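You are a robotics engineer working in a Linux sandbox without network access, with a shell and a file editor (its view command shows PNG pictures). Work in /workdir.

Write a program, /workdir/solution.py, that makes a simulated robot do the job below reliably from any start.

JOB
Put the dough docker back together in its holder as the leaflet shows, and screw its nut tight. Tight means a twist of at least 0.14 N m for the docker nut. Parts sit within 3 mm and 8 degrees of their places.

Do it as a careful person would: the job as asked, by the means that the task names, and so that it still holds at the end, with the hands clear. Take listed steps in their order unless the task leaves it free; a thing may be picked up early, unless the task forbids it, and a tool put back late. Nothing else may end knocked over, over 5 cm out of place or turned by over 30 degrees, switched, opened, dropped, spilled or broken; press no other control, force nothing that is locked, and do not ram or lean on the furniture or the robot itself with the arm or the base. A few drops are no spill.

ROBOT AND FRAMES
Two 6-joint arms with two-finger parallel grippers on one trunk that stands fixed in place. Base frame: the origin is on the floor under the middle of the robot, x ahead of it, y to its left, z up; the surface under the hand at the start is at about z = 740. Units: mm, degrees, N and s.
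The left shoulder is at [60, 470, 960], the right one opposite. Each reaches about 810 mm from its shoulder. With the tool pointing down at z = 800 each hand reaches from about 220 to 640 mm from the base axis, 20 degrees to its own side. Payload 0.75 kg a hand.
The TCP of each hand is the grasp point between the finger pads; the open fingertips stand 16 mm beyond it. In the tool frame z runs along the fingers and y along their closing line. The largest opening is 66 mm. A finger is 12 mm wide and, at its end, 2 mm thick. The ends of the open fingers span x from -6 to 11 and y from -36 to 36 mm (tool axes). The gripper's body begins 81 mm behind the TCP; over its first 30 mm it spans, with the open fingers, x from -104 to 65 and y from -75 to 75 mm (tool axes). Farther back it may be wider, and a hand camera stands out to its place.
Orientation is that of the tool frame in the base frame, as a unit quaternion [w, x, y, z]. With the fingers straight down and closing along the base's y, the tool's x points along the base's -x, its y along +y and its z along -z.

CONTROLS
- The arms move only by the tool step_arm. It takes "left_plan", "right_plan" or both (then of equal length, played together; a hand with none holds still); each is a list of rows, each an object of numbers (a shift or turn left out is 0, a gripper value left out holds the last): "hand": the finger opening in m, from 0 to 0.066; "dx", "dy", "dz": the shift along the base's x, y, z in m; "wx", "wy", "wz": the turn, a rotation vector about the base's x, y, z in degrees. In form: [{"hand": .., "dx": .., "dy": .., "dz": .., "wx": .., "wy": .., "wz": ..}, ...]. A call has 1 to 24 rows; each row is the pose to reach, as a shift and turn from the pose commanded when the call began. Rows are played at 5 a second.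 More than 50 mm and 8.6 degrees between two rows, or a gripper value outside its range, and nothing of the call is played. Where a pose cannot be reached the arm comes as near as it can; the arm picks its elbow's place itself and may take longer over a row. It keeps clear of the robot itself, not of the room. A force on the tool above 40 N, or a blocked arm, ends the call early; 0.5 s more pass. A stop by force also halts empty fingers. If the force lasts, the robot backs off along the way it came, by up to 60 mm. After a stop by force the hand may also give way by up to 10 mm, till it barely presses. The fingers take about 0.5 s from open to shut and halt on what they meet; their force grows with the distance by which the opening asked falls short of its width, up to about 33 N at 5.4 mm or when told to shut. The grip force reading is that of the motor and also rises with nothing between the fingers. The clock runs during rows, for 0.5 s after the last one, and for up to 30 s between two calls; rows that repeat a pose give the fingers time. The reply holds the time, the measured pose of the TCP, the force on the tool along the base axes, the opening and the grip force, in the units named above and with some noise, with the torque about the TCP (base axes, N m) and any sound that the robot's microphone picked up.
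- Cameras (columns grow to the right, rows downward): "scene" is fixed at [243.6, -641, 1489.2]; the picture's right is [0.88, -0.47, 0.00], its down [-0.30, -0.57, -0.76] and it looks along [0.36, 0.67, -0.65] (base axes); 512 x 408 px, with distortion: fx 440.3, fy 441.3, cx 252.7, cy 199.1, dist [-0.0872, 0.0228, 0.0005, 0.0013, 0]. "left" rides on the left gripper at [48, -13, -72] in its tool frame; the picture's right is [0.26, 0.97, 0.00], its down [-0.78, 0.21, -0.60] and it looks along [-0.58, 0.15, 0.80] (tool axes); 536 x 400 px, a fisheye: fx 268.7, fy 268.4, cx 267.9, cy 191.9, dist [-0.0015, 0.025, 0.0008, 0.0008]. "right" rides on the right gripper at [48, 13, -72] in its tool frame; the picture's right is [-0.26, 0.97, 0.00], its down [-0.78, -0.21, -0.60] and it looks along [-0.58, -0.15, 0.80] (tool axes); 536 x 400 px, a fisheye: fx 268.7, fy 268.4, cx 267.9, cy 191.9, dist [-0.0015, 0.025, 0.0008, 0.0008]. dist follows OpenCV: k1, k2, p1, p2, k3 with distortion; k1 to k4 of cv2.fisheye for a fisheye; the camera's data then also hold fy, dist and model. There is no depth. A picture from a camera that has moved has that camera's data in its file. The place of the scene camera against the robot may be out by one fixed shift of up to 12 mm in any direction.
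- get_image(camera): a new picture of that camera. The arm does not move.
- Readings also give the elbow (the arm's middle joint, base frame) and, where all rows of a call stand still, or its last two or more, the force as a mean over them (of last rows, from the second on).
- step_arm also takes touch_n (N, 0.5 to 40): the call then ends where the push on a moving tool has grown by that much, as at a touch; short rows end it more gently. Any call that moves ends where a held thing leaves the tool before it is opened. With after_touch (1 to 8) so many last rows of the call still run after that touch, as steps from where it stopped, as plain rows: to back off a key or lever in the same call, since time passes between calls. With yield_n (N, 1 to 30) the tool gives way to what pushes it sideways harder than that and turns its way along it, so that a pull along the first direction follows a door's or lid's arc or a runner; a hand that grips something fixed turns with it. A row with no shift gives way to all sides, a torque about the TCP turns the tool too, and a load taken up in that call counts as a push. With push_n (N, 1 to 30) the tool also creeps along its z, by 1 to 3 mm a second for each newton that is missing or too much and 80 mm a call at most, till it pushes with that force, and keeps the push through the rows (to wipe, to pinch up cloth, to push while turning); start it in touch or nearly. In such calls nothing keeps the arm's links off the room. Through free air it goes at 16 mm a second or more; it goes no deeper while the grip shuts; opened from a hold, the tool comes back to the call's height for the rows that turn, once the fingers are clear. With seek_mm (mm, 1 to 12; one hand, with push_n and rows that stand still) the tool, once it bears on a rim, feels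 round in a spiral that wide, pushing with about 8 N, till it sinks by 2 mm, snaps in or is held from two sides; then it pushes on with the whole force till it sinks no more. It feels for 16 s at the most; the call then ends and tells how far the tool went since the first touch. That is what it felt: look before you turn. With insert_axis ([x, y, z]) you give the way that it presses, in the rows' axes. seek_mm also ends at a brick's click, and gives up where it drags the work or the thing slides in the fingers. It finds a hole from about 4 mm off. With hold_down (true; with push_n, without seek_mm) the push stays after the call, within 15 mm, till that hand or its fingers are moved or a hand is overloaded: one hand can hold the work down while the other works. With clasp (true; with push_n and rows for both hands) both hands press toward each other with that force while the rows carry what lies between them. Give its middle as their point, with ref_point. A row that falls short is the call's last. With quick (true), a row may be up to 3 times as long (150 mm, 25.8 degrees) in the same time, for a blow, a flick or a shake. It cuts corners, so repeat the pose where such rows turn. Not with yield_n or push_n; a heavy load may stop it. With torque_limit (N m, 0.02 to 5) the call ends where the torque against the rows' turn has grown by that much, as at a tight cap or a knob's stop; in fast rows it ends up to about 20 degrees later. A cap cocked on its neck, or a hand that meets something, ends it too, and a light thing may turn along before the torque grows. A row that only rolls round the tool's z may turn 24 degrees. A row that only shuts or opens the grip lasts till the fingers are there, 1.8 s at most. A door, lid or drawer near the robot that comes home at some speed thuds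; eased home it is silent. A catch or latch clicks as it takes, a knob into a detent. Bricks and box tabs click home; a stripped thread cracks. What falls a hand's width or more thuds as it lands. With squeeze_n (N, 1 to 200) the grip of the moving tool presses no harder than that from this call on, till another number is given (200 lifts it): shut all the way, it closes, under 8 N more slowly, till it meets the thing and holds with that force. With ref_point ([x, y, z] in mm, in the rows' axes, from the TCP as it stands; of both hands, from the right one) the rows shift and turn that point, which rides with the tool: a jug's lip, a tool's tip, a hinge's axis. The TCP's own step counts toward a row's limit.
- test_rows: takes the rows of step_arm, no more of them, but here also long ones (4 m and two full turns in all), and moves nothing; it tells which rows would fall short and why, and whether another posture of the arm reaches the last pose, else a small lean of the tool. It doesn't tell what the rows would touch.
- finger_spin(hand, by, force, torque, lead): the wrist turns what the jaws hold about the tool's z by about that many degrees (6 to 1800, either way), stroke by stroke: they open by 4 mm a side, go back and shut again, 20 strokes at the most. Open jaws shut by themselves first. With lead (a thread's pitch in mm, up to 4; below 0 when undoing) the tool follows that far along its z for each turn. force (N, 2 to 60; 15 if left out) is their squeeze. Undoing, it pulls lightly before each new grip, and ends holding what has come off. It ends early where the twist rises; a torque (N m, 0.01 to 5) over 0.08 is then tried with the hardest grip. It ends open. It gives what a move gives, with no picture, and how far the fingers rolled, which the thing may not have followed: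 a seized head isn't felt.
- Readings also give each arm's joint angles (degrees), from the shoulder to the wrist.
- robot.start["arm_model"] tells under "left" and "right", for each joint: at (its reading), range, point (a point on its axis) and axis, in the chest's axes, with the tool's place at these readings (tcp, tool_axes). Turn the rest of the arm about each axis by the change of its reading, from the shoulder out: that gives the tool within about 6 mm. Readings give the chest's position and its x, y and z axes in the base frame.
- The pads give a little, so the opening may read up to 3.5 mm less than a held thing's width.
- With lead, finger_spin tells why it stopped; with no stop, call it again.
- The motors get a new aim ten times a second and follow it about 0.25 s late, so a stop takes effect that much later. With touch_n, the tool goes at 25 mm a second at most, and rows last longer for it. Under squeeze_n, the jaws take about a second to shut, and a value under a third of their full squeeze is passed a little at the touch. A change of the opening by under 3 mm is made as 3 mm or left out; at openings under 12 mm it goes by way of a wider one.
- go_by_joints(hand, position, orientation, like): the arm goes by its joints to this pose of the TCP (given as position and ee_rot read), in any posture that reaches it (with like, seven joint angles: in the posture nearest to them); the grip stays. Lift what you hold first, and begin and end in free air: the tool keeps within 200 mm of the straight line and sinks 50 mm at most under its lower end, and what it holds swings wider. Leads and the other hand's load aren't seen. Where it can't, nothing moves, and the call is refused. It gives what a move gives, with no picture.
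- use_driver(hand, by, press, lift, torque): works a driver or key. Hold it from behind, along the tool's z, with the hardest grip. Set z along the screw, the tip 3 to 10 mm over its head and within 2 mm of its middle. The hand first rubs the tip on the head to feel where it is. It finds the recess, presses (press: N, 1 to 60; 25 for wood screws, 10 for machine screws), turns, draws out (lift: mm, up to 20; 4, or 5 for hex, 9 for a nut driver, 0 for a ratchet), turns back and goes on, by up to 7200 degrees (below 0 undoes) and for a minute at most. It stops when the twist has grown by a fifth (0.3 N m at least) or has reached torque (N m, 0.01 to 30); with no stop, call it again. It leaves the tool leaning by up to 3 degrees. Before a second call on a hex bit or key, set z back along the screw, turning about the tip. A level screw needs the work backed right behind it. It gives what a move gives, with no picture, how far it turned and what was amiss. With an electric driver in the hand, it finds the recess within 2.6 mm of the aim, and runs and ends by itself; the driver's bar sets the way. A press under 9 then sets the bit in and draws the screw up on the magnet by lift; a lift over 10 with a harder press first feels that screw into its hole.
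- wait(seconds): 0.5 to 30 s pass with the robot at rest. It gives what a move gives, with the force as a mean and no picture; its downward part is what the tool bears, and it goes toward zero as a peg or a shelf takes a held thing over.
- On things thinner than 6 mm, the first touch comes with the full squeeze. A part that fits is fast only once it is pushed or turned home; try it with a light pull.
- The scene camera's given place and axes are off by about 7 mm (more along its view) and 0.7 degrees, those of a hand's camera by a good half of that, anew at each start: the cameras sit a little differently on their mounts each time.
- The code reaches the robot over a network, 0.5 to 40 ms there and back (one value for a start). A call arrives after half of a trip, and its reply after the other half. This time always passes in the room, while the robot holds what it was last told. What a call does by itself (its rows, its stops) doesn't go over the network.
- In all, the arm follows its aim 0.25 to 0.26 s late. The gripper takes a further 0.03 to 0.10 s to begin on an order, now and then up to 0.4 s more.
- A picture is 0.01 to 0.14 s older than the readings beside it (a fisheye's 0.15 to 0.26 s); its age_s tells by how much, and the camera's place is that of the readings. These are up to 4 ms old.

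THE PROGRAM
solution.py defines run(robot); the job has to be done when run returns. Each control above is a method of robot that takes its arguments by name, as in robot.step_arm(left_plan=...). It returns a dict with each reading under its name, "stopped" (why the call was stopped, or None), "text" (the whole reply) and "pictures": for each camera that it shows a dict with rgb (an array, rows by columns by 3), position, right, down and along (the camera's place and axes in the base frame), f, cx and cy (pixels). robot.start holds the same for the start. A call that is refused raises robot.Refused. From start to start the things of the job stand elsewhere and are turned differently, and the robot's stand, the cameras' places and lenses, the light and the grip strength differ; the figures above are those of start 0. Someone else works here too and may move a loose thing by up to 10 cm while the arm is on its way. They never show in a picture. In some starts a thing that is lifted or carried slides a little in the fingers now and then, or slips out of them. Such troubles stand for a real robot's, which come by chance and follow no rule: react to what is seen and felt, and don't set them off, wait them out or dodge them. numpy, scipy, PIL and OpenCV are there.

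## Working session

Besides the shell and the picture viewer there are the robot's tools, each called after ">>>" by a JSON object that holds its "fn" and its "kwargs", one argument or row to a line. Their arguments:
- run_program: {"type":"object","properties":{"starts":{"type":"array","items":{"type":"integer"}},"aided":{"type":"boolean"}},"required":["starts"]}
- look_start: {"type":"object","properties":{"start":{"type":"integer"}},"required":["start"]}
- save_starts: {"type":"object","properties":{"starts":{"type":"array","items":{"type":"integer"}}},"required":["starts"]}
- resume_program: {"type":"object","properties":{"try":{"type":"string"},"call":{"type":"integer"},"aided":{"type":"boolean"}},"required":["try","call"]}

Start 0 reads:
time: 0.0
left_position: [294.2, 196.2, 1112.5]
left_ee_rot: [-0.005, 0.002, 1.0, 0.005]
left_wrist_force: [-0.2, -0.5, 0.0]
left_wrist_torque: [-0.01, -0.02, -0.03]
left_finger_gap: 66.0
left_gripper_force: 0.2
left_joint angles: [49.4, 1.6, 0.0, 78.0, 0.1, 101.3, 49.3]
left_elbow: [104.0, 417.8, 1258.0]
right_position: [286.8, -30.4, 1063.1]
right_ee_rot: [-0.004, -0.003, 1.0, -0.008]
right_wrist_force: [-0.4, 1.0, 0.3]
right_wrist_torque: [-0.03, 0.0, -0.01]
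right_finger_gap: 66.0
right_gripper_force: 0.3
right_joint angles: [62.7, 31.8, 0.0, 42.8, 0.0, 106.4, 62.4]
right_elbow: [155.9, -284.0, 1183.1]
chest position: [-0.1, -0.0, 959.9]
chest axes: [[1.0, -0.0002, 0.0], [0.0002, 1.0, 0.0], [0.0, 0.0, 1.0]]
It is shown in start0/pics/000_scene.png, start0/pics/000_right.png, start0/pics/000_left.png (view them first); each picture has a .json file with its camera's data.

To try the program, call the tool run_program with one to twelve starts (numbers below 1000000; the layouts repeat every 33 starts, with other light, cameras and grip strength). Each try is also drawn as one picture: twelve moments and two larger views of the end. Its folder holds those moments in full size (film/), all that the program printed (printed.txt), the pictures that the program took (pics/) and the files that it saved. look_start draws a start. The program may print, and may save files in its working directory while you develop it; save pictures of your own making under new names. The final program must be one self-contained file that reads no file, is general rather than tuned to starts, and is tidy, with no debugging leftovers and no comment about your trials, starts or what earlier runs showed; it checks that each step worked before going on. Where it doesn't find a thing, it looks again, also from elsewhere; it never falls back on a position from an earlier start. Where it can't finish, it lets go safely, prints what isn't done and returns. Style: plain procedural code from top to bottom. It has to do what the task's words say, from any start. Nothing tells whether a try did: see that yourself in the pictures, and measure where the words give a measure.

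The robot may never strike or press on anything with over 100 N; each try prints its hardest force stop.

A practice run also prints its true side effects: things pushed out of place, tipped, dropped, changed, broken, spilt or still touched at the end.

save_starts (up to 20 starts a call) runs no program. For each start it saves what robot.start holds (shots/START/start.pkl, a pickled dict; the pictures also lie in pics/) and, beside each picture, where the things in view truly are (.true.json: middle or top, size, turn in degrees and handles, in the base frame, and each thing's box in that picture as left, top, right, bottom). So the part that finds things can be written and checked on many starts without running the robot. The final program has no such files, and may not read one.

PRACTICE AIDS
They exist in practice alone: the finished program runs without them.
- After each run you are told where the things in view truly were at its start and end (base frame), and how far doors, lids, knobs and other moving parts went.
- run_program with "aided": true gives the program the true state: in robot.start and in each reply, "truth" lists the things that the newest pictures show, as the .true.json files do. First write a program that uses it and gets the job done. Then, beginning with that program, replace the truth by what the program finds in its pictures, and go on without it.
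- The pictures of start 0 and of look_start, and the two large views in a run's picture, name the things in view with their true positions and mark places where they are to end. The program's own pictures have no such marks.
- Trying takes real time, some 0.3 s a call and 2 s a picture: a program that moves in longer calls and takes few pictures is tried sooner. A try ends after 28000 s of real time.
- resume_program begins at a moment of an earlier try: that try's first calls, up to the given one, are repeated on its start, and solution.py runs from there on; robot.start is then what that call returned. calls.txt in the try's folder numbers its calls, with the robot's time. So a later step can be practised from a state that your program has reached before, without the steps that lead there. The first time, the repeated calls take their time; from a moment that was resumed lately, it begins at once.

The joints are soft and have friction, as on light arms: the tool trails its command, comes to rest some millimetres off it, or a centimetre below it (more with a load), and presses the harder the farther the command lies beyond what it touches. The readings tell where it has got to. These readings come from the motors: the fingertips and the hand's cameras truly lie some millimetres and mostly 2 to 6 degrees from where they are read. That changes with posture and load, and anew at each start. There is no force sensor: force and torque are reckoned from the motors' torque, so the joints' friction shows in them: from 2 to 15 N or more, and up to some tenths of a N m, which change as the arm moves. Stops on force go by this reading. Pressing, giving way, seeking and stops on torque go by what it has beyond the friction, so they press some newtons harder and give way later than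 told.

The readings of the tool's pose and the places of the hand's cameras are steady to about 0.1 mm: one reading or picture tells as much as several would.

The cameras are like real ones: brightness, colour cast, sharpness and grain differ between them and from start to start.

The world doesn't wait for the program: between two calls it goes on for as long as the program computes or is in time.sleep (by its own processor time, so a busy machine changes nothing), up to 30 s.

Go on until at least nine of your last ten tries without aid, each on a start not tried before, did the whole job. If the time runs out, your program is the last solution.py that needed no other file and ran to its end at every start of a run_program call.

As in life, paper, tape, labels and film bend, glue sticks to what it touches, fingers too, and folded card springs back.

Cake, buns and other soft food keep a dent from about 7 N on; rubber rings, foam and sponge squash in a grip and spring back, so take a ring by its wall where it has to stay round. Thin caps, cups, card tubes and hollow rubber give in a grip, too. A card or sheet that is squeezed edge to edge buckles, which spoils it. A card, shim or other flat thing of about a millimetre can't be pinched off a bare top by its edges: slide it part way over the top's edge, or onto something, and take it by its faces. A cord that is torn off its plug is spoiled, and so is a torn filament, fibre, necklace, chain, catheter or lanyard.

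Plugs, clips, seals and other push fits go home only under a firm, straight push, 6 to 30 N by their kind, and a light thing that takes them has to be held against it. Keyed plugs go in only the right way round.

```bash
cd /workdir; ls -laR . | head -50; cat start0/pics/*.json; nproc; free -g; python3 -c "import sys,cv2,scipy,numpy;print(sys.version,cv2.__version__,scipy.__version__,numpy.__version__)"; pip list 2>/dev/null
```

```text
.:
total 16
drwxr-xr-x  4 agent agent 4096 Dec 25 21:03 .
drwxr-xr-x 22 root  root  4096 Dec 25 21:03 ..
drwxr-xr-x  2 agent agent 4096 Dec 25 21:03 pics
drwxr-xr-x  3 agent agent 4096 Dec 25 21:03 start0

./pics:
total 8
drwxr-xr-x 2 agent agent 4096 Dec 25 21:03 .
drwxr-xr-x 4 agent agent 4096 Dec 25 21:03 ..

./start0:
total 12
drwxr-xr-x 3 agent agent 4096 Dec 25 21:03 .
drwxr-xr-x 4 agent agent 4096 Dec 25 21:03 ..
drwxr-xr-x 2 agent agent 4096 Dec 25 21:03 pics

./start0/pics:
total 916
drwxr-xr-x 2 agent agent   4096 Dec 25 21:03 .
drwxr-xr-x 3 agent agent   4096 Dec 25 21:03 ..
-rw-r--r-- 1 agent agent    271 Jan  1  1970 000_left.json
-rw-r--r-- 1 agent agent 288415 Jan  1  1970 000_left.png
-rw-r--r-- 1 agent agent    270 Jan  1  1970 000_right.json
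-rw-r--r-- 1 agent agent 327620 Jan  1  1970 000_right.png
-rw-r--r-- 1 agent agent    274 Jan  1  1970 000_scene.json
-rw-r--r-- 1 agent agent 296268 Jan  1  1970 000_scene.png
{"position": [246.8, 182.9, 1185.6], "right": [-0.2526, 0.9675, 0.0136], "down": [0.7831, 0.1962, 0.5901], "along": [0.5683, 0.1597, -0.8072], "f": 268.7, "cx": 267.9, "cy": 191.9, "fy": 268.4, "dist": [-0.0015, 0.025, 0.0008, 0.0008], "model": "fisheye", "age_s": 0.199}{"position": [238.9, -17.4, 1134.9], "right": [0.2516, 0.9677, -0.0163], "down": [0.7816, -0.1932, 0.593], "along": [0.5707, -0.162, -0.805], "f": 268.7, "cx": 267.9, "cy": 191.9, "fy": 268.4, "dist": [-0.0015, 0.025, 0.0008, 0.0008], "model": "fisheye", "age_s": 0.227}{"position": [243.6, -641.0, 1489.2], "right": [0.8836, -0.4682, 0.0], "down": [-0.3047, -0.575, -0.7593], "along": [0.3555, 0.6709, -0.6508], "f": 440.3, "cx": 252.7, "cy": 199.1, "fy": 441.3, "dist": [-0.0872, 0.0228, 0.0005, 0.0013, 0], "model": "radial", "age_s": 0.108}2
               total        used        free      shared  buff/cache   available
Mem:               3           0           3           0           0           3
Swap:              0           0           0
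3.13.15 (main, Aug  5 2026, 12:25:43) [GCC 15.3.0] 4.12.0 1.16.1 2.3.5
```

View /workdir/start0/pics/000_scene.png

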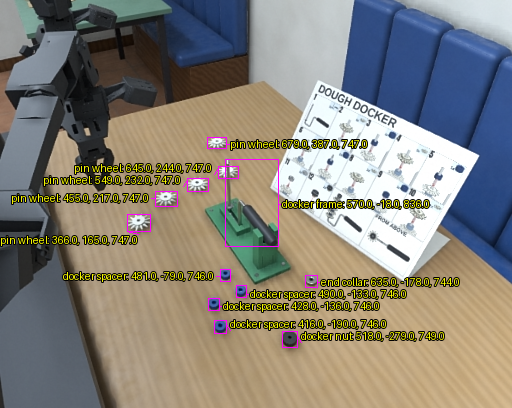

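View /workdir/start0/pics/000_right.png

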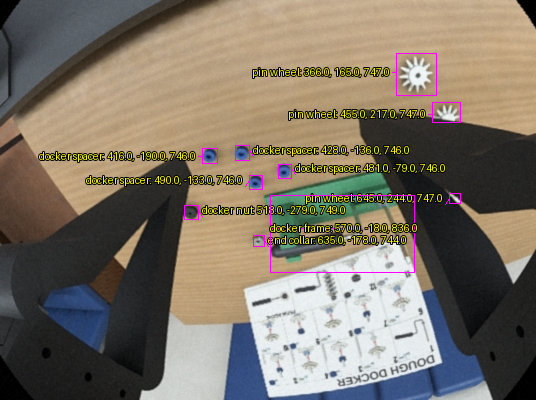

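View /workdir/start0/pics/000_left.png

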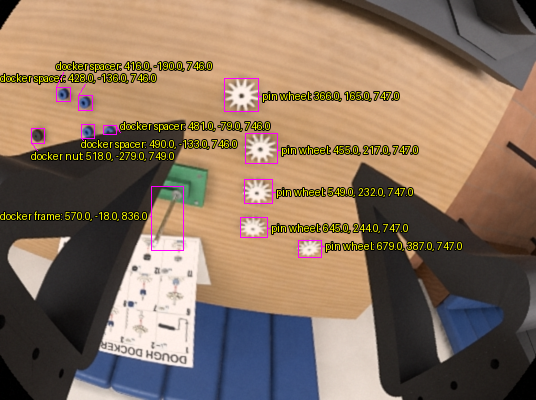

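>>> {"fn": "save_starts", "kwargs": {
  "starts": [0,1,2,3,4,5,6,7,8,9,10,11,12,13,14,15]
}}

```text
shots/0: start.pkl, pics/000_scene.true.json, pics/000_right.true.json, pics/000_left.true.json
shots/1: start.pkl, pics/000_scene.true.json, pics/000_right.true.json, pics/000_left.true.json
shots/2: start.pkl, pics/000_scene.true.json, pics/000_right.true.json, pics/000_left.true.json
shots/3: start.pkl, pics/000_scene.true.json, pics/000_right.true.json, pics/000_left.true.json
shots/4: start.pkl, pics/000_scene.true.json, pics/000_right.true.json, pics/000_left.true.json
shots/5: start.pkl, pics/000_scene.true.json, pics/000_right.true.json, pics/000_left.true.json
shots/6: start.pkl, pics/000_scene.true.json, pics/000_right.true.json, pics/000_left.true.json
shots/7: start.pkl, pics/000_scene.true.json, pics/000_right.true.json, pics/000_left.true.json
shots/8: start.pkl, pics/000_scene.true.json, pics/000_right.true.json, pics/000_left.true.json
shots/9: start.pkl, pics/000_scene.true.json, pics/000_right.true.json, pics/000_left.true.json
shots/10: start.pkl, pics/000_scene.true.json, pics/000_right.true.json, pics/000_left.true.json
shots/11: start.pkl, pics/000_scene.true.json, pics/000_right.true.json, pics/000_left.true.json
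shots/12: start.pkl, pics/000_scene.true.json, pics/000_right.true.json, pics/000_left.true.json
shots/13: start.pkl, pics/000_scene.true.json, pics/000_right.true.json, pics/000_left.true.json
shots/14: start.pkl, pics/000_scene.true.json, pics/000_right.true.json, pics/000_left.true.json
shots/15: start.pkl, pics/000_scene.true.json, pics/000_right.true.json, pics/000_left.true.json
```

>>> {"fn": "look_start", "kwargs": {
  "start": 1
}}

```text
time: 0.0
left_position: [291.2, 201.9, 1147.6]
left_ee_rot: [-0.004, 0.001, 1.0, 0.006]
left_wrist_force: [-0.2, -0.4, 0.2]
left_wrist_torque: [0.0, 0.0, -0.01]
left_finger_gap: 65.9
left_gripper_force: 0.0
left_joint angles: [49.3, 2.2, 0.0, 70.4, -0.1, 108.3, 49.1]
left_elbow: [106.1, 416.2, 1257.9]
right_position: [282.9, -56.7, 1089.9]
right_ee_rot: [-0.005, -0.003, 1.0, -0.008]
right_wrist_force: [-0.2, -0.4, -0.9]
right_wrist_torque: [-0.02, 0.01, 0.02]
right_finger_gap: 65.9
right_gripper_force: 0.0
right_joint angles: [61.7, 26.2, 0.0, 47.0, 0.0, 107.8, 61.3]
right_elbow: [147.9, -306.0, 1203.0]
chest position: [0.1, -0.1, 960.1]
chest axes: [[1.0, -0.0002, 0.0], [0.0002, 1.0, 0.0], [0.0, 0.0, 1.0]]
pictures: runs/002_start1/pics/000_scene.png, runs/002_start1/pics/000_right.png, runs/002_start1/pics/000_left.png
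```

```bash
cd /workdir; cat shots/0/pics/000_scene.true.json | python3 -m json.tool | head -150; python3 -c "
import pickle
d=pickle.load(open('shots/0/start.pkl','rb'))
for k,v in d.items():
    if k=='pictures':
        for c,p in v.items(): print(c,{a:(b if a!='rgb' else b.shape) for a,b in p.items()})
    else: print(k,repr(v))
"; ls shots/0/pics
```

```text
{
    "time_s": 0.0,
    "things": [
        {
            "name": "pin wheel",
            "centre": [
                366.0,
                165.0,
                747.0
            ],
            "size": [
                57.0,
                57.0,
                14.0
            ],
            "yaw": -92.0,
            "tilt": 0,
            "foot_top_z": [
                740.0,
                754.0
            ],
            "box": [
                127,
                214,
                150,
                231
            ]
        },
        {
            "name": "docker spacer",
            "centre": [
                481.0,
                -79.0,
                746.0
            ],
            "size": [
                22.0,
                22.0,
                12.0
            ],
            "yaw": -116.0,
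            "tilt": 0,
            "foot_top_z": [
                740.0,
                752.0
            ],
            "box": [
                220,
                269,
                230,
                281
            ]
        },
        {
            "name": "pin wheel",
            "centre": [
                455.0,
                217.0,
                747.0
            ],
            "size": [
                57.0,
                57.0,
                14.0
            ],
            "yaw": -82.0,
            "tilt": 0,
            "foot_top_z": [
                740.0,
                754.0
            ],
            "box": [
                155,
                191,
                177,
                206
            ]
        },
        {
            "name": "docker spacer",
            "centre": [
                428.0,
                -136.0,
                746.0
            ],
            "size": [
                22.0,
                22.0,
                12.0
            ],
            "yaw": -67.0,
            "tilt": 0,
            "foot_top_z": [
                740.0,
                752.0
            ],
            "box": [
                208,
                298,
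                219,
                310
            ]
        },
        {
            "name": "pin wheel",
            "centre": [
                549.0,
                232.0,
                747.0
            ],
            "size": [
                57.0,
                57.0,
                14.0
            ],
            "yaw": -68.0,
            "tilt": 0,
            "foot_top_z": [
                740.0,
                754.0
            ],
            "box": [
                187,
                178,
                208,
                191
            ]
        },
        {
            "name": "docker spacer",
            "centre": [
                490.0,
                -133.0,
                746.0
            ],
            "size": [
                22.0,
                22.0,
                12.0
            ],
            "yaw": -85.0,
            "tilt": 0,
            "foot_top_z": [
                740.0,
                752.0
            ],
            "box": [
                236,
                285,
                246,
stopped None
text 'time: 0.0\nleft_position: [294.2, 196.2, 1112.5]\nleft_ee_rot: [-0.005, 0.002, 1.0, 0.005]\nleft_wrist_force: [-0.2, -0.5, 0.0]\nleft_wrist_torque: [-0.01, -0.02, -0.03]\nleft_finger_gap: 66.0\nleft_gripper_force: 0.2\nleft_joint angles: [49.4, 1.6, 0.0, 78.0, 0.1, 101.3, 49.3]\nleft_elbow: [104.0, 417.8, 1258.0]\nright_position: [286.8, -30.4, 1063.1]\nright_ee_rot: [-0.004, -0.003, 1.0, -0.008]\nright_wrist_force: [-0.4, 1.0, 0.3]\nright_wrist_torque: [-0.03, 0.0, -0.01]\nright_finger_gap: 66.0\nright_gripper_force: 0.3\nright_joint angles: [62.7, 31.8, 0.0, 42.8, 0.0, 106.4, 62.4]\nright_elbow: [155.9, -284.0, 1183.1]\nchest position: [-0.1, -0.0, 959.9]\nchest axes: [[1.0, -0.0002, 0.0], [0.0002, 1.0, 0.0],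 [0.0, 0.0, 1.0]]'
time 0.0
left_position [294.2, 196.2, 1112.5]
left_ee_rot [-0.005, 0.002, 1.0, 0.005]
left_wrist_force [-0.2, -0.5, 0.0]
left_wrist_torque [-0.01, -0.02, -0.03]
left_finger_gap 66.0
left_gripper_force 0.2
left_joint angles [49.4, 1.6, 0.0, 78.0, 0.1, 101.3, 49.3]
left_elbow [104.0, 417.8, 1258.0]
right_position [286.8, -30.4, 1063.1]
right_ee_rot [-0.004, -0.003, 1.0, -0.008]
right_wrist_force [-0.4, 1.0, 0.3]
right_wrist_torque [-0.03, 0.0, -0.01]
right_finger_gap 66.0
right_gripper_force 0.3
right_joint angles [62.7, 31.8, 0.0, 42.8, 0.0, 106.4, 62.4]
right_elbow [155.9, -284.0, 1183.1]
chest position [-0.1, -0.0, 959.9]
chest axes [[1.0, -0.0002, 0.0], [0.0002, 1.0, 0.0], [0.0, 0.0, 1.0]]
scene {'position': array([ 243.6, -641. , 1489.2]), 'right': array([ 0.8836, -0.4682,  0.    ]), 'down': array([-0.3047, -0.575 , -0.7593]), 'along': array([ 0.3555,  0.6709, -0.6508]), 'f': 440.3, 'cx': 252.7, 'cy': 199.1, 'fy': 441.3, 'dist': array([-0.0872,  0.0228,  0.0005,  0.0013,  0.    ]), 'model': 'radial', 'age_s': 0.108, 'rgb': (408, 512, 3)}
right {'position': array([ 238.9,  -17.4, 1134.9]), 'right': array([ 0.2516,  0.9677, -0.0163]), 'down': array([ 0.7816, -0.1932,  0.593 ]), 'along': array([ 0.5707, -0.162 , -0.805 ]), 'f': 268.7, 'cx': 267.9, 'cy': 191.9, 'fy': 268.4, 'dist': array([-0.0015,  0.025 ,  0.0008,  0.0008]), 'model': 'fisheye', 'age_s': 0.227, 'rgb': (400, 536, 3)}
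left {'position': array([ 246.8,  182.9, 1185.6]), 'right': array([-0.2526,  0.9675,  0.0136]), 'down': array([0.7831, 0.1962, 0.5901]), 'along': array([ 0.5683,  0.1597, -0.8072]), 'f': 268.7, 'cx': 267.9, 'cy': 191.9, 'fy': 268.4, 'dist': array([-0.0015,  0.025 ,  0.0008,  0.0008]), 'model': 'fisheye', 'age_s': 0.199, 'rgb': (400, 536, 3)}
arm_model {'left': {'at': [49.43, 1.62, 0.0, 78.01, 0.13, 101.25, 49.26], 'range': [[-175.0, 175.0], [-104.0, 70.0], [0.0, 0.0], [2.0, 178.0], [-175.0, 175.0], [-105.0, 126.0], [-175.0, 175.0]], 'point': [[60.0, 470.0, -48.0], [60.0, 470.0, 0.0], [60.0, 470.0, 0.0], [104.2, 418.4, 298.2], [232.2, 268.9, 334.2], [296.1, 194.2, 352.2], [294.9, 195.3, 247.5]], 'axis': [[0.0, 0.0, -1.0], [0.7596, 0.6504, 0.0], [0.0, 0.0, 0.0], [0.7596, 0.6504, 0.0], [-0.6398, 0.7472, -0.18], [0.7599, 0.6501, -0.0023], [0.0118, -0.0102, 0.9999]], 'slides': [False, False, False, False, False, False, False], 'tcp': [293.9, 196.2, 152.5], 'tool_axes': [[-0.9999, 0.0026, 0.011], [0.0027, 0.9999, 0.0102], [-0.011, 0.0102, -0.9999]]}, 'right': {'at': [62.72, 31.84, 0.0, 42.8, 0.05, 106.4, 62.38], 'range': [[-175.0, 175.0], [-104.0, 70.0], [0.0, 0.0], [2.0, 178.0], [-175.0, 175.0], [-105.0, 126.0], [-175.0, 175.0]], 'point': [[60.0, -470.0, -48.1], [60.0, -470.0, 0.0], [60.0, -470.0, 0.0], [155.7, -284.4, 223.5], [244.1, -113.0, 276.4], [288.3, -27.3, 302.9], [287.4, -28.9, 198.2]], 'axis': [[0.0, 0.0, 1.0], [-0.8888, 0.4583, 0.0], [0.0, 0.0, 0.0], [-0.8888, 0.4583, 0.0], [0.4419, 0.857, 0.265], [-0.8889, 0.4581, 0.0008], [-0.0089, -0.0156, -0.9998]], 'slides': [False, False, False, False, False, False, False], 'tcp': [286.6, -30.4, 103.2], 'tool_axes': [[-1.0, -0.0053, 0.0082], [-0.0054, 0.9999, -0.0156], [-0.0081, -0.0156, -0.9998]]}}
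000_left.json
000_left.png
000_left.true.json
000_right.json
000_right.png
000_right.true.json
000_scene.json
000_scene.png
000_scene.true.json
```

View /workdir/runs/002_start1/pics/000_scene.png

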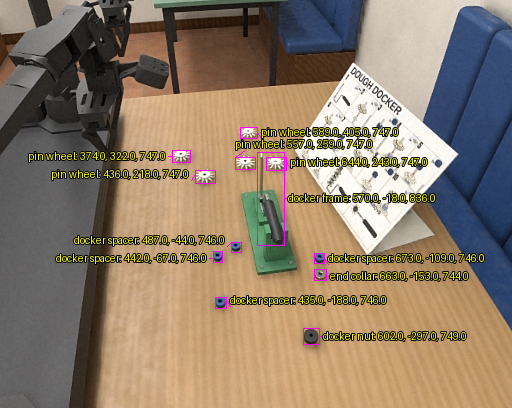

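```bash
cd /workdir; python3 -c "
import json
for s in range(16):
    seen={}
    for c in ['scene','left','right']:
        d=json.load(open(f'shots/{s}/pics/000_{c}.true.json'))
        for t in d['things']:
            seen[(t['name'],tuple(t['centre']))]=t
        ex={k:v for k,v in d.items() if k not in('things','time_s')}
        if ex and s<2: print(ex)
    print('start',s)
    for k,t in sorted(seen.items()):
        print('   ',{a:b for a,b in t.items() if a!='box'})
" | head -120
python3 -c "
import cv2,numpy as np
ims=[cv2.imread(f'/workdir/shots/{s}/pics/000_scene.png') for s in range(16)]
for k in range(2):
  cv2.imwrite(f'/workdir/pics/m{k}.png',np.vstack([np.hstack(ims[k*8+i*3:k*8+i*3+3]) for i in range(2)]))
"
```

```text
start 0
    {'name': 'docker frame', 'centre': [570.0, -18.0, 836.0], 'size': [215.0, 25.0, 167.0], 'yaw': -90.0, 'tilt': 0, 'foot_top_z': [752.0, 919.0]}
    {'name': 'docker nut', 'centre': [518.0, -279.0, 749.0], 'size': [28.0, 28.0, 18.0], 'yaw': -98.0, 'tilt': 0, 'foot_top_z': [740.0, 758.0]}
    {'name': 'docker spacer', 'centre': [416.0, -190.0, 746.0], 'size': [22.0, 22.0, 12.0], 'yaw': -70.0, 'tilt': 0, 'foot_top_z': [740.0, 752.0]}
    {'name': 'docker spacer', 'centre': [428.0, -136.0, 746.0], 'size': [22.0, 22.0, 12.0], 'yaw': -67.0, 'tilt': 0, 'foot_top_z': [740.0, 752.0]}
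    {'name': 'docker spacer', 'centre': [481.0, -79.0, 746.0], 'size': [22.0, 22.0, 12.0], 'yaw': -116.0, 'tilt': 0, 'foot_top_z': [740.0, 752.0]}
    {'name': 'docker spacer', 'centre': [490.0, -133.0, 746.0], 'size': [22.0, 22.0, 12.0], 'yaw': -85.0, 'tilt': 0, 'foot_top_z': [740.0, 752.0]}
    {'name': 'end collar', 'centre': [635.0, -178.0, 744.0], 'size': [25.0, 25.0, 9.0], 'yaw': -83.0, 'tilt': 0, 'foot_top_z': [740.0, 749.0]}
    {'name': 'pin wheel', 'centre': [366.0, 165.0, 747.0], 'size': [57.0, 57.0, 14.0], 'yaw': -92.0, 'tilt': 0, 'foot_top_z': [740.0, 754.0]}
    {'name': 'pin wheel', 'centre': [455.0, 217.0, 747.0], 'size': [57.0, 57.0, 14.0], 'yaw': -82.0, 'tilt': 0, 'foot_top_z': [740.0, 754.0]}
    {'name': 'pin wheel', 'centre': [549.0, 232.0, 747.0], 'size': [57.0, 57.0, 14.0], 'yaw': -68.0, 'tilt': 0, 'foot_top_z': [740.0, 754.0]}
    {'name': 'pin wheel', 'centre': [645.0, 244.0, 747.0], 'size': [57.0, 57.0, 14.0], 'yaw': -49.0, 'tilt': 0, 'foot_top_z': [740.0, 754.0]}
    {'name': 'pin wheel', 'centre': [679.0, 387.0, 747.0], 'size': [57.0, 57.0, 14.0], 'yaw': -16.0, 'tilt': 0, 'foot_top_z': [740.0, 754.0]}
start 1
    {'name': 'docker frame', 'centre': [570.0, -18.0, 836.0], 'size': [215.0, 25.0, 167.0], 'yaw': -90.0, 'tilt': 0, 'foot_top_z': [752.0, 919.0]}
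    {'name': 'docker nut', 'centre': [602.0, -297.0, 749.0], 'size': [28.0, 28.0, 18.0], 'yaw': -111.0, 'tilt': 0, 'foot_top_z': [740.0, 758.0]}
    {'name': 'docker spacer', 'centre': [435.0, -188.0, 746.0], 'size': [22.0, 22.0, 12.0], 'yaw': -114.0, 'tilt': 0, 'foot_top_z': [740.0, 752.0]}
    {'name': 'docker spacer', 'centre': [442.0, -67.0, 746.0], 'size': [22.0, 22.0, 12.0], 'yaw': -66.0, 'tilt': 0, 'foot_top_z': [740.0, 752.0]}
    {'name': 'docker spacer', 'centre': [487.0, -44.0, 746.0], 'size': [22.0, 22.0, 12.0], 'yaw': -56.0, 'tilt': 0, 'foot_top_z': [740.0, 752.0]}
    {'name': 'docker spacer', 'centre': [673.0, -109.0, 746.0], 'size': [22.0, 22.0, 12.0], 'yaw': -70.0, 'tilt': 0, 'foot_top_z': [740.0, 752.0]}
    {'name': 'end collar', 'centre': [663.0, -153.0, 744.0], 'size': [25.0, 25.0, 9.0], 'yaw': -103.0, 'tilt': 0, 'foot_top_z': [740.0, 749.0]}
    {'name': 'pin wheel', 'centre': [374.0, 322.0, 747.0], 'size': [57.0, 57.0, 14.0], 'yaw': -63.0, 'tilt': 0, 'foot_top_z': [740.0, 754.0]}
    {'name': 'pin wheel', 'centre': [436.0, 218.0, 747.0], 'size': [57.0, 57.0, 14.0], 'yaw': -81.0, 'tilt': 0, 'foot_top_z': [740.0, 754.0]}
    {'name': 'pin wheel', 'centre': [557.0, 259.0, 747.0], 'size': [57.0, 57.0, 14.0], 'yaw': -61.0, 'tilt': 0, 'foot_top_z': [740.0, 754.0]}
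    {'name': 'pin wheel', 'centre': [589.0, 405.0, 747.0], 'size': [57.0, 57.0, 14.0], 'yaw': -46.0, 'tilt': 0, 'foot_top_z': [740.0, 754.0]}
    {'name': 'pin wheel', 'centre': [644.0, 243.0, 747.0], 'size': [57.0, 57.0, 14.0], 'yaw': -44.0, 'tilt': 0, 'foot_top_z': [740.0, 754.0]}
start 2
    {'name': 'docker frame', 'centre': [570.0, -18.0, 836.0], 'size': [215.0, 25.0, 167.0], 'yaw': -90.0, 'tilt': 0, 'foot_top_z': [752.0, 919.0]}
    {'name': 'docker nut', 'centre': [457.0, -284.0, 749.0], 'size': [28.0, 28.0, 18.0], 'yaw': -77.0, 'tilt': 0, 'foot_top_z': [740.0, 758.0]}
    {'name': 'docker spacer', 'centre': [395.0, -85.0, 746.0], 'size': [22.0, 22.0, 12.0], 'yaw': -115.0, 'tilt': 0, 'foot_top_z': [740.0, 752.0]}
    {'name': 'docker spacer', 'centre': [479.0, 40.0, 746.0], 'size': [22.0, 22.0, 12.0], 'yaw': -90.0, 'tilt': 0, 'foot_top_z': [740.0, 752.0]}
    {'name': 'docker spacer', 'centre': [487.0, -137.0, 746.0], 'size': [22.0, 22.0, 12.0], 'yaw': -104.0, 'tilt': 0, 'foot_top_z': [740.0, 752.0]}
    {'name': 'docker spacer', 'centre': [633.0, -271.0, 746.0], 'size': [22.0, 22.0, 12.0], 'yaw': -75.0, 'tilt': 0, 'foot_top_z': [740.0, 752.0]}
    {'name': 'end collar', 'centre': [686.0, -126.0, 744.0], 'size': [25.0, 25.0, 9.0], 'yaw': -125.0, 'tilt': 0, 'foot_top_z': [740.0, 749.0]}
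    {'name': 'pin wheel', 'centre': [371.0, 203.0, 747.0], 'size': [57.0, 57.0, 14.0], 'yaw': -121.0, 'tilt': 0, 'foot_top_z': [740.0, 754.0]}
    {'name': 'pin wheel', 'centre': [422.0, 340.0, 747.0], 'size': [57.0, 57.0, 14.0], 'yaw': -98.0, 'tilt': 0, 'foot_top_z': [740.0, 754.0]}
    {'name': 'pin wheel', 'centre': [548.0, 234.0, 747.0], 'size': [57.0, 57.0, 14.0], 'yaw': -84.0, 'tilt': 0, 'foot_top_z': [740.0, 754.0]}
    {'name': 'pin wheel', 'centre': [589.0, 332.0, 747.0], 'size': [57.0, 57.0, 14.0], 'yaw': 3.0, 'tilt': 0, 'foot_top_z': [740.0, 754.0]}
    {'name': 'pin wheel', 'centre': [687.0, 231.0, 747.0], 'size': [57.0, 57.0, 14.0], 'yaw': -67.0, 'tilt': 0, 'foot_top_z': [740.0, 754.0]}
start 3
    {'name': 'docker frame', 'centre': [570.0, -18.0, 836.0], 'size': [215.0, 25.0, 167.0], 'yaw': -90.0, 'tilt': 0, 'foot_top_z': [752.0, 919.0]}
    {'name': 'docker nut', 'centre': [566.0, -341.0, 749.0], 'size': [28.0, 28.0, 18.0], 'yaw': -104.0, 'tilt': 0, 'foot_top_z': [740.0, 758.0]}
    {'name': 'docker spacer', 'centre': [377.0, -103.0, 746.0], 'size': [22.0, 22.0, 12.0], 'yaw': -83.0, 'tilt': 0, 'foot_top_z': [740.0, 752.0]}
    {'name': 'docker spacer', 'centre': [425.0, -131.0, 746.0], 'size': [22.0, 22.0, 12.0], 'yaw': -75.0, 'tilt': 0, 'foot_top_z': [740.0, 752.0]}
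    {'name': 'docker spacer', 'centre': [434.0, -35.0, 746.0], 'size': [22.0, 22.0, 12.0], 'yaw': -58.0, 'tilt': 0, 'foot_top_z': [740.0, 752.0]}
    {'name': 'docker spacer', 'centre': [442.0, 11.0, 746.0], 'size': [22.0, 22.0, 12.0], 'yaw': -102.0, 'tilt': 0, 'foot_top_z': [740.0, 752.0]}
    {'name': 'end collar', 'centre': [619.0, -181.0, 744.0], 'size': [25.0, 25.0, 9.0], 'yaw': -116.0, 'tilt': 0, 'foot_top_z': [740.0, 749.0]}
    {'name': 'pin wheel', 'centre': [355.0, 263.0, 747.0], 'size': [57.0, 57.0, 14.0], 'yaw': -74.0, 'tilt': 0, 'foot_top_z': [740.0, 754.0]}
    {'name': 'pin wheel', 'centre': [444.0, 196.0, 747.0], 'size': [57.0, 57.0, 14.0], 'yaw': -112.0, 'tilt': 0, 'foot_top_z': [740.0, 754.0]}
    {'name': 'pin wheel', 'centre': [568.0, 276.0, 747.0], 'size': [57.0, 57.0, 14.0], 'yaw': -90.0, 'tilt': 0, 'foot_top_z': [740.0, 754.0]}
    {'name': 'pin wheel', 'centre': [583.0, 199.0, 747.0], 'size': [57.0, 57.0, 14.0], 'yaw': -52.0, 'tilt': 0, 'foot_top_z': [740.0, 754.0]}
    {'name': 'pin wheel', 'centre': [649.0, 377.0, 747.0], 'size': [57.0, 57.0, 14.0], 'yaw': -48.0, 'tilt': 0, 'foot_top_z': [740.0, 754.0]}
start 4
    {'name': 'docker frame', 'centre': [570.0, -18.0, 836.0], 'size': [215.0, 25.0, 167.0], 'yaw': -90.0, 'tilt': 0, 'foot_top_z': [752.0, 919.0]}
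    {'name': 'docker nut', 'centre': [376.0, -233.0, 749.0], 'size': [28.0, 28.0, 18.0], 'yaw': -101.0, 'tilt': 0, 'foot_top_z': [740.0, 758.0]}
    {'name': 'docker spacer', 'centre': [396.0, -145.0, 746.0], 'size': [22.0, 22.0, 12.0], 'yaw': -70.0, 'tilt': 0, 'foot_top_z': [740.0, 752.0]}
    {'name': 'docker spacer', 'centre': [457.0, -166.0, 746.0], 'size': [22.0, 22.0, 12.0], 'yaw': -100.0, 'tilt': 0, 'foot_top_z': [740.0, 752.0]}
    {'name': 'docker spacer', 'centre': [470.0, 36.0, 746.0], 'size': [22.0, 22.0, 12.0], 'yaw': -59.0, 'tilt': 0, 'foot_top_z': [740.0, 752.0]}
    {'name': 'docker spacer', 'centre': [593.0, -239.0, 746.0], 'size': [22.0, 22.0, 12.0], 'yaw': -113.0, 'tilt': 0, 'foot_top_z': [740.0, 752.0]}
    {'name': 'end collar', 'centre': [582.0, -179.0, 744.0], 'size': [25.0, 25.0, 9.0], 'yaw': -91.0, 'tilt': 0, 'foot_top_z': [740.0, 749.0]}
    {'name': 'pin wheel', 'centre': [451.0, 160.0, 747.0], 'size': [57.0, 57.0, 14.0], 'yaw': -119.0, 'tilt': 0, 'foot_top_z': [740.0, 754.0]}
    {'name': 'pin wheel', 'centre': [461.0, 336.0, 747.0], 'size': [57.0, 57.0, 14.0], 'yaw': -95.0, 'tilt': 0, 'foot_top_z': [740.0, 754.0]}
    {'name': 'pin wheel', 'centre': [558.0, 250.0, 747.0], 'size': [57.0, 57.0, 14.0], 'yaw': -71.0, 'tilt': 0, 'foot_top_z': [740.0, 754.0]}
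    {'name': 'pin wheel', 'centre': [647.0, 193.0, 747.0], 'size': [57.0, 57.0, 14.0], 'yaw': -53.0, 'tilt': 0, 'foot_top_z': [740.0, 754.0]}
    {'name': 'pin wheel', 'centre': [685.0, 361.0, 747.0], 'size': [57.0, 57.0, 14.0], 'yaw': -59.0, 'tilt': 0, 'foot_top_z': [740.0, 754.0]}
start 5
    {'name': 'docker frame', 'centre': [570.0, -18.0, 836.0], 'size': [215.0, 25.0, 167.0], 'yaw': -90.0, 'tilt': 0, 'foot_top_z': [752.0, 919.0]}
    {'name': 'docker nut', 'centre': [398.0, -285.0, 749.0], 'size': [28.0, 28.0, 18.0], 'yaw': -110.0, 'tilt': 0, 'foot_top_z': [740.0, 758.0]}
    {'name': 'docker spacer', 'centre': [425.0, -61.0, 746.0], 'size': [22.0, 22.0, 12.0], 'yaw': -94.0, 'tilt': 0, 'foot_top_z': [740.0, 752.0]}
    {'name': 'docker spacer', 'centre': [487.0, -90.0, 746.0], 'size': [22.0, 22.0, 12.0], 'yaw': -84.0, 'tilt': 0, 'foot_top_z': [740.0, 752.0]}
    {'name': 'docker spacer', 'centre': [509.0, -270.0, 746.0], 'size': [22.0, 22.0, 12.0], 'yaw': -99.0, 'tilt': 0, 'foot_top_z': [740.0, 752.0]}
    {'name': 'docker spacer', 'centre': [626.0, -199.0, 746.0], 'size': [22.0, 22.0, 12.0], 'yaw': -97.0, 'tilt': 0, 'foot_top_z': [740.0, 752.0]}
    {'name': 'end collar', 'centre': [707.0, -217.0, 744.0], 'size': [25.0, 25.0, 9.0], 'yaw': -103.0, 'tilt': 0, 'foot_top_z': [740.0, 749.0]}
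    {'name': 'pin wheel', 'centre': [379.0, 169.0, 747.0], 'size': [57.0, 57.0, 14.0], 'yaw': -94.0, 'tilt': 0, 'foot_top_z': [740.0, 754.0]}
    {'name': 'pin wheel', 'centre': [426.0, 303.0, 747.0], 'size': [57.0, 57.0, 14.0], 'yaw': -107.0, 'tilt': 0, 'foot_top_z': [740.0, 754.0]}
    {'name': 'pin wheel', 'centre': [525.0, 273.0, 747.0], 'size': [57.0, 57.0, 14.0], 'yaw': -76.0, 'tilt': 0, 'foot_top_z': [740.0, 754.0]}
    {'name': 'pin wheel', 'centre': [555.0, 364.0, 747.0], 'size': [57.0, 57.0, 14.0], 'yaw': 5.0, 'tilt': 0, 'foot_top_z': [740.0, 754.0]}
    {'name': 'pin wheel', 'centre': [620.0, 206.0, 747.0], 'size': [57.0, 57.0, 14.0], 'yaw': -57.0, 'tilt': 0, 'foot_top_z': [740.0, 754.0]}
start 6
    {'name': 'docker frame', 'centre': [570.0, -18.0, 836.0], 'size': [215.0, 25.0, 167.0], 'yaw': -90.0, 'tilt': 0, 'foot_top_z': [752.0, 919.0]}
    {'name': 'docker nut', 'centre': [624.0, -320.0, 749.0], 'size': [28.0, 28.0, 18.0], 'yaw': -58.0, 'tilt': 0, 'foot_top_z': [740.0, 758.0]}
    {'name': 'docker spacer', 'centre': [417.0, -196.0, 746.0], 'size': [22.0, 22.0, 12.0], 'yaw': -88.0, 'tilt': 0, 'foot_top_z': [740.0, 752.0]}
    {'name': 'docker spacer', 'centre': [443.0, -97.0, 746.0], 'size': [22.0, 22.0, 12.0], 'yaw': -55.0, 'tilt': 0, 'foot_top_z': [740.0, 752.0]}
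    {'name': 'docker spacer', 'centre': [489.0, -194.0, 746.0], 'size': [22.0, 22.0, 12.0], 'yaw': -72.0, 'tilt': 0, 'foot_top_z': [740.0, 752.0]}
    {'name': 'docker spacer', 'centre': [533.0, -182.0, 746.0], 'size': [22.0, 22.0, 12.0], 'yaw': -96.0, 'tilt': 0, 'foot_top_z': [740.0, 752.0]}
    {'name': 'end collar', 'centre': [671.0, -201.0, 744.0], 'size': [25.0, 25.0, 9.0], 'yaw': -117.0, 'tilt': 0, 'foot_top_z': [740.0, 749.0]}
    {'name': 'pin wheel', 'centre': [431.0, 187.0, 747.0], 'size': [57.0, 57.0, 14.0], 'yaw': -71.0, 'tilt': 0, 'foot_top_z': [740.0, 754.0]}
    {'name': 'pin wheel', 'centre': [463.0, 286.0, 747.0], 'size': [57.0, 57.0, 14.0], 'yaw': -39.0, 'tilt': 0, 'foot_top_z': [740.0, 754.0]}
    {'name': 'pin wheel', 'centre': [558.0, 223.0, 747.0], 'size': [57.0, 57.0, 14.0], 'yaw': -69.0, 'tilt': 0, 'foot_top_z': [740.0, 754.0]}
    {'name': 'pin wheel', 'centre': [652.0, 258.0, 747.0], 'size': [57.0, 57.0, 14.0], 'yaw': -36.0, 'tilt': 0, 'foot_top_z': [740.0, 754.0]}
    {'name': 'pin wheel', 'centre': [694.0, 379.0, 747.0], 'size': [57.0, 57.0, 14.0], 'yaw': 4.0, 'tilt': 0, 'foot_top_z': [740.0, 754.0]}
start 7
    {'name': 'docker frame', 'centre': [570.0, -18.0, 836.0], 'size': [215.0, 25.0, 167.0], 'yaw': -90.0, 'tilt': 0, 'foot_top_z': [752.0, 919.0]}
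    {'name': 'docker nut', 'centre': [605.0, -332.0, 749.0], 'size': [28.0, 28.0, 18.0], 'yaw': -86.0, 'tilt': 0, 'foot_top_z': [740.0, 758.0]}
    {'name': 'docker spacer', 'centre': [356.0, -111.0, 746.0], 'size': [22.0, 22.0, 12.0], 'yaw': -59.0, 'tilt': 0, 'foot_top_z': [740.0, 752.0]}
    {'name': 'docker spacer', 'centre': [445.0, -54.0, 746.0], 'size': [22.0, 22.0, 12.0], 'yaw': -66.0, 'tilt': 0, 'foot_top_z': [740.0, 752.0]}
    {'name': 'docker spacer', 'centre': [460.0, -133.0, 746.0], 'size': [22.0, 22.0, 12.0], 'yaw': -55.0, 'tilt': 0, 'foot_top_z': [740.0, 752.0]}
    {'name': 'docker spacer', 'centre': [530.0, -166.0, 746.0], 'size': [22.0, 22.0, 12.0], 'yaw': -117.0, 'tilt': 0, 'foot_top_z': [740.0, 752.0]}
    {'name': 'end collar', 'centre': [714.0, -196.0, 744.0], 'size': [25.0, 25.0, 9.0], 'yaw': -67.0, 'tilt': 0, 'foot_top_z': [740.0, 749.0]}
    {'name': 'pin wheel', 'centre': [396.0, 86.0, 747.0], 'size': [57.0, 57.0, 14.0], 'yaw': -105.0, 'tilt': 0, 'foot_top_z': [740.0, 754.0]}
    {'name': 'pin wheel', 'centre': [442.0, 228.0, 747.0], 'size': [57.0, 57.0, 14.0], 'yaw': -83.0, 'tilt': 0, 'foot_top_z': [740.0, 754.0]}
    {'name': 'pin wheel', 'centre': [550.0, 362.0, 747.0], 'size': [57.0, 57.0, 14.0], 'yaw': -5.0, 'tilt': 0, 'foot_top_z': [740.0, 754.0]}
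    {'name': 'pin wheel', 'centre': [551.0, 229.0, 747.0], 'size': [57.0, 57.0, 14.0], 'yaw': -87.0, 'tilt': 0, 'foot_top_z': [740.0, 754.0]}
    {'name': 'pin wheel', 'centre': [674.0, 225.0, 747.0], 'size': [57.0, 57.0, 14.0], 'yaw': -41.0, 'tilt': 0, 'foot_top_z': [740.0, 754.0]}
start 8
    {'name': 'docker frame', 'centre': [570.0, -18.0, 836.0], 'size': [215.0, 25.0, 167.0], 'yaw': -90.0, 'tilt': 0, 'foot_top_z': [752.0, 919.0]}
    {'name': 'docker nut', 'centre': [525.0, -313.0, 749.0], 'size': [28.0, 28.0, 18.0], 'yaw': -66.0, 'tilt': 0, 'foot_top_z': [740.0, 758.0]}
    {'name': 'docker spacer', 'centre': [432.0, -96.0, 746.0], 'size': [22.0, 22.0, 12.0], 'yaw': -75.0, 'tilt': 0, 'foot_top_z': [740.0, 752.0]}
    {'name': 'docker spacer', 'centre': [460.0, -181.0, 746.0], 'size': [22.0, 22.0, 12.0], 'yaw': -101.0, 'tilt': 0, 'foot_top_z': [740.0, 752.0]}
    {'name': 'docker spacer', 'centre': [479.0, -106.0, 746.0], 'size': [22.0, 22.0, 12.0], 'yaw': -113.0, 'tilt': 0, 'foot_top_z': [740.0, 752.0]}
    {'name': 'docker spacer', 'centre': [572.0, -179.0, 746.0], 'size': [22.0, 22.0, 12.0], 'yaw': -74.0, 'tilt': 0, 'foot_top_z': [740.0, 752.0]}
    {'name': 'end collar', 'centre': [643.0, -145.0, 744.0], 'size': [25.0, 25.0, 9.0], 'yaw': -125.0, 'tilt': 0, 'foot_top_z': [740.0, 749.0]}
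    {'name': 'pin wheel', 'centre': [394.0, 153.0, 747.0], 'size': [57.0, 57.0, 14.0], 'yaw': -81.0, 'tilt': 0, 'foot_top_z': [740.0, 754.0]}
    {'name': 'pin wheel', 'centre': [424.0, 351.0, 747.0], 'size': [57.0, 57.0, 14.0], 'yaw': -98.0, 'tilt': 0, 'foot_top_z': [740.0, 754.0]}
    {'name': 'pin wheel', 'centre': [542.0, 266.0, 747.0], 'size': [57.0, 57.0, 14.0], 'yaw': -86.0, 'tilt': 0, 'foot_top_z': [740.0, 754.0]}
    {'name': 'pin wheel', 'centre': [635.0, 255.0, 747.0], 'size': [57.0, 57.0, 14.0], 'yaw': -47.0, 'tilt': 0, 'foot_top_z': [740.0, 754.0]}
    {'name': 'pin wheel', 'centre': [671.0, 389.0, 747.0], 'size': [57.0, 57.0, 14.0], 'yaw': -34.0, 'tilt': 0, 'foot_top_z': [740.0, 754.0]}
start 9
    {'name': 'docker frame', 'centre': [570.0, -18.0, 836.0], 'size': [215.0, 25.0, 167.0], 'yaw': -90.0, 'tilt': 0, 'foot_top_z': [752.0, 919.0]}
    {'name': 'docker nut', 'centre': [380.0, -187.0, 749.0], 'size': [28.0, 28.0, 18.0], 'yaw': -74.0, 'tilt': 0, 'foot_top_z': [740.0, 758.0]}Traceback (most recent call last):
  File "<string>", line 13, in <module>
    print('   ',{a:b for a,b in t.items() if a!='box'})
    ~~~~~^^^^^^^^^^^^^^^^^^^^^^^^^^^^^^^^^^^^^^^^^^^^^^
BrokenPipeError: [Errno 32] Broken pipe
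```

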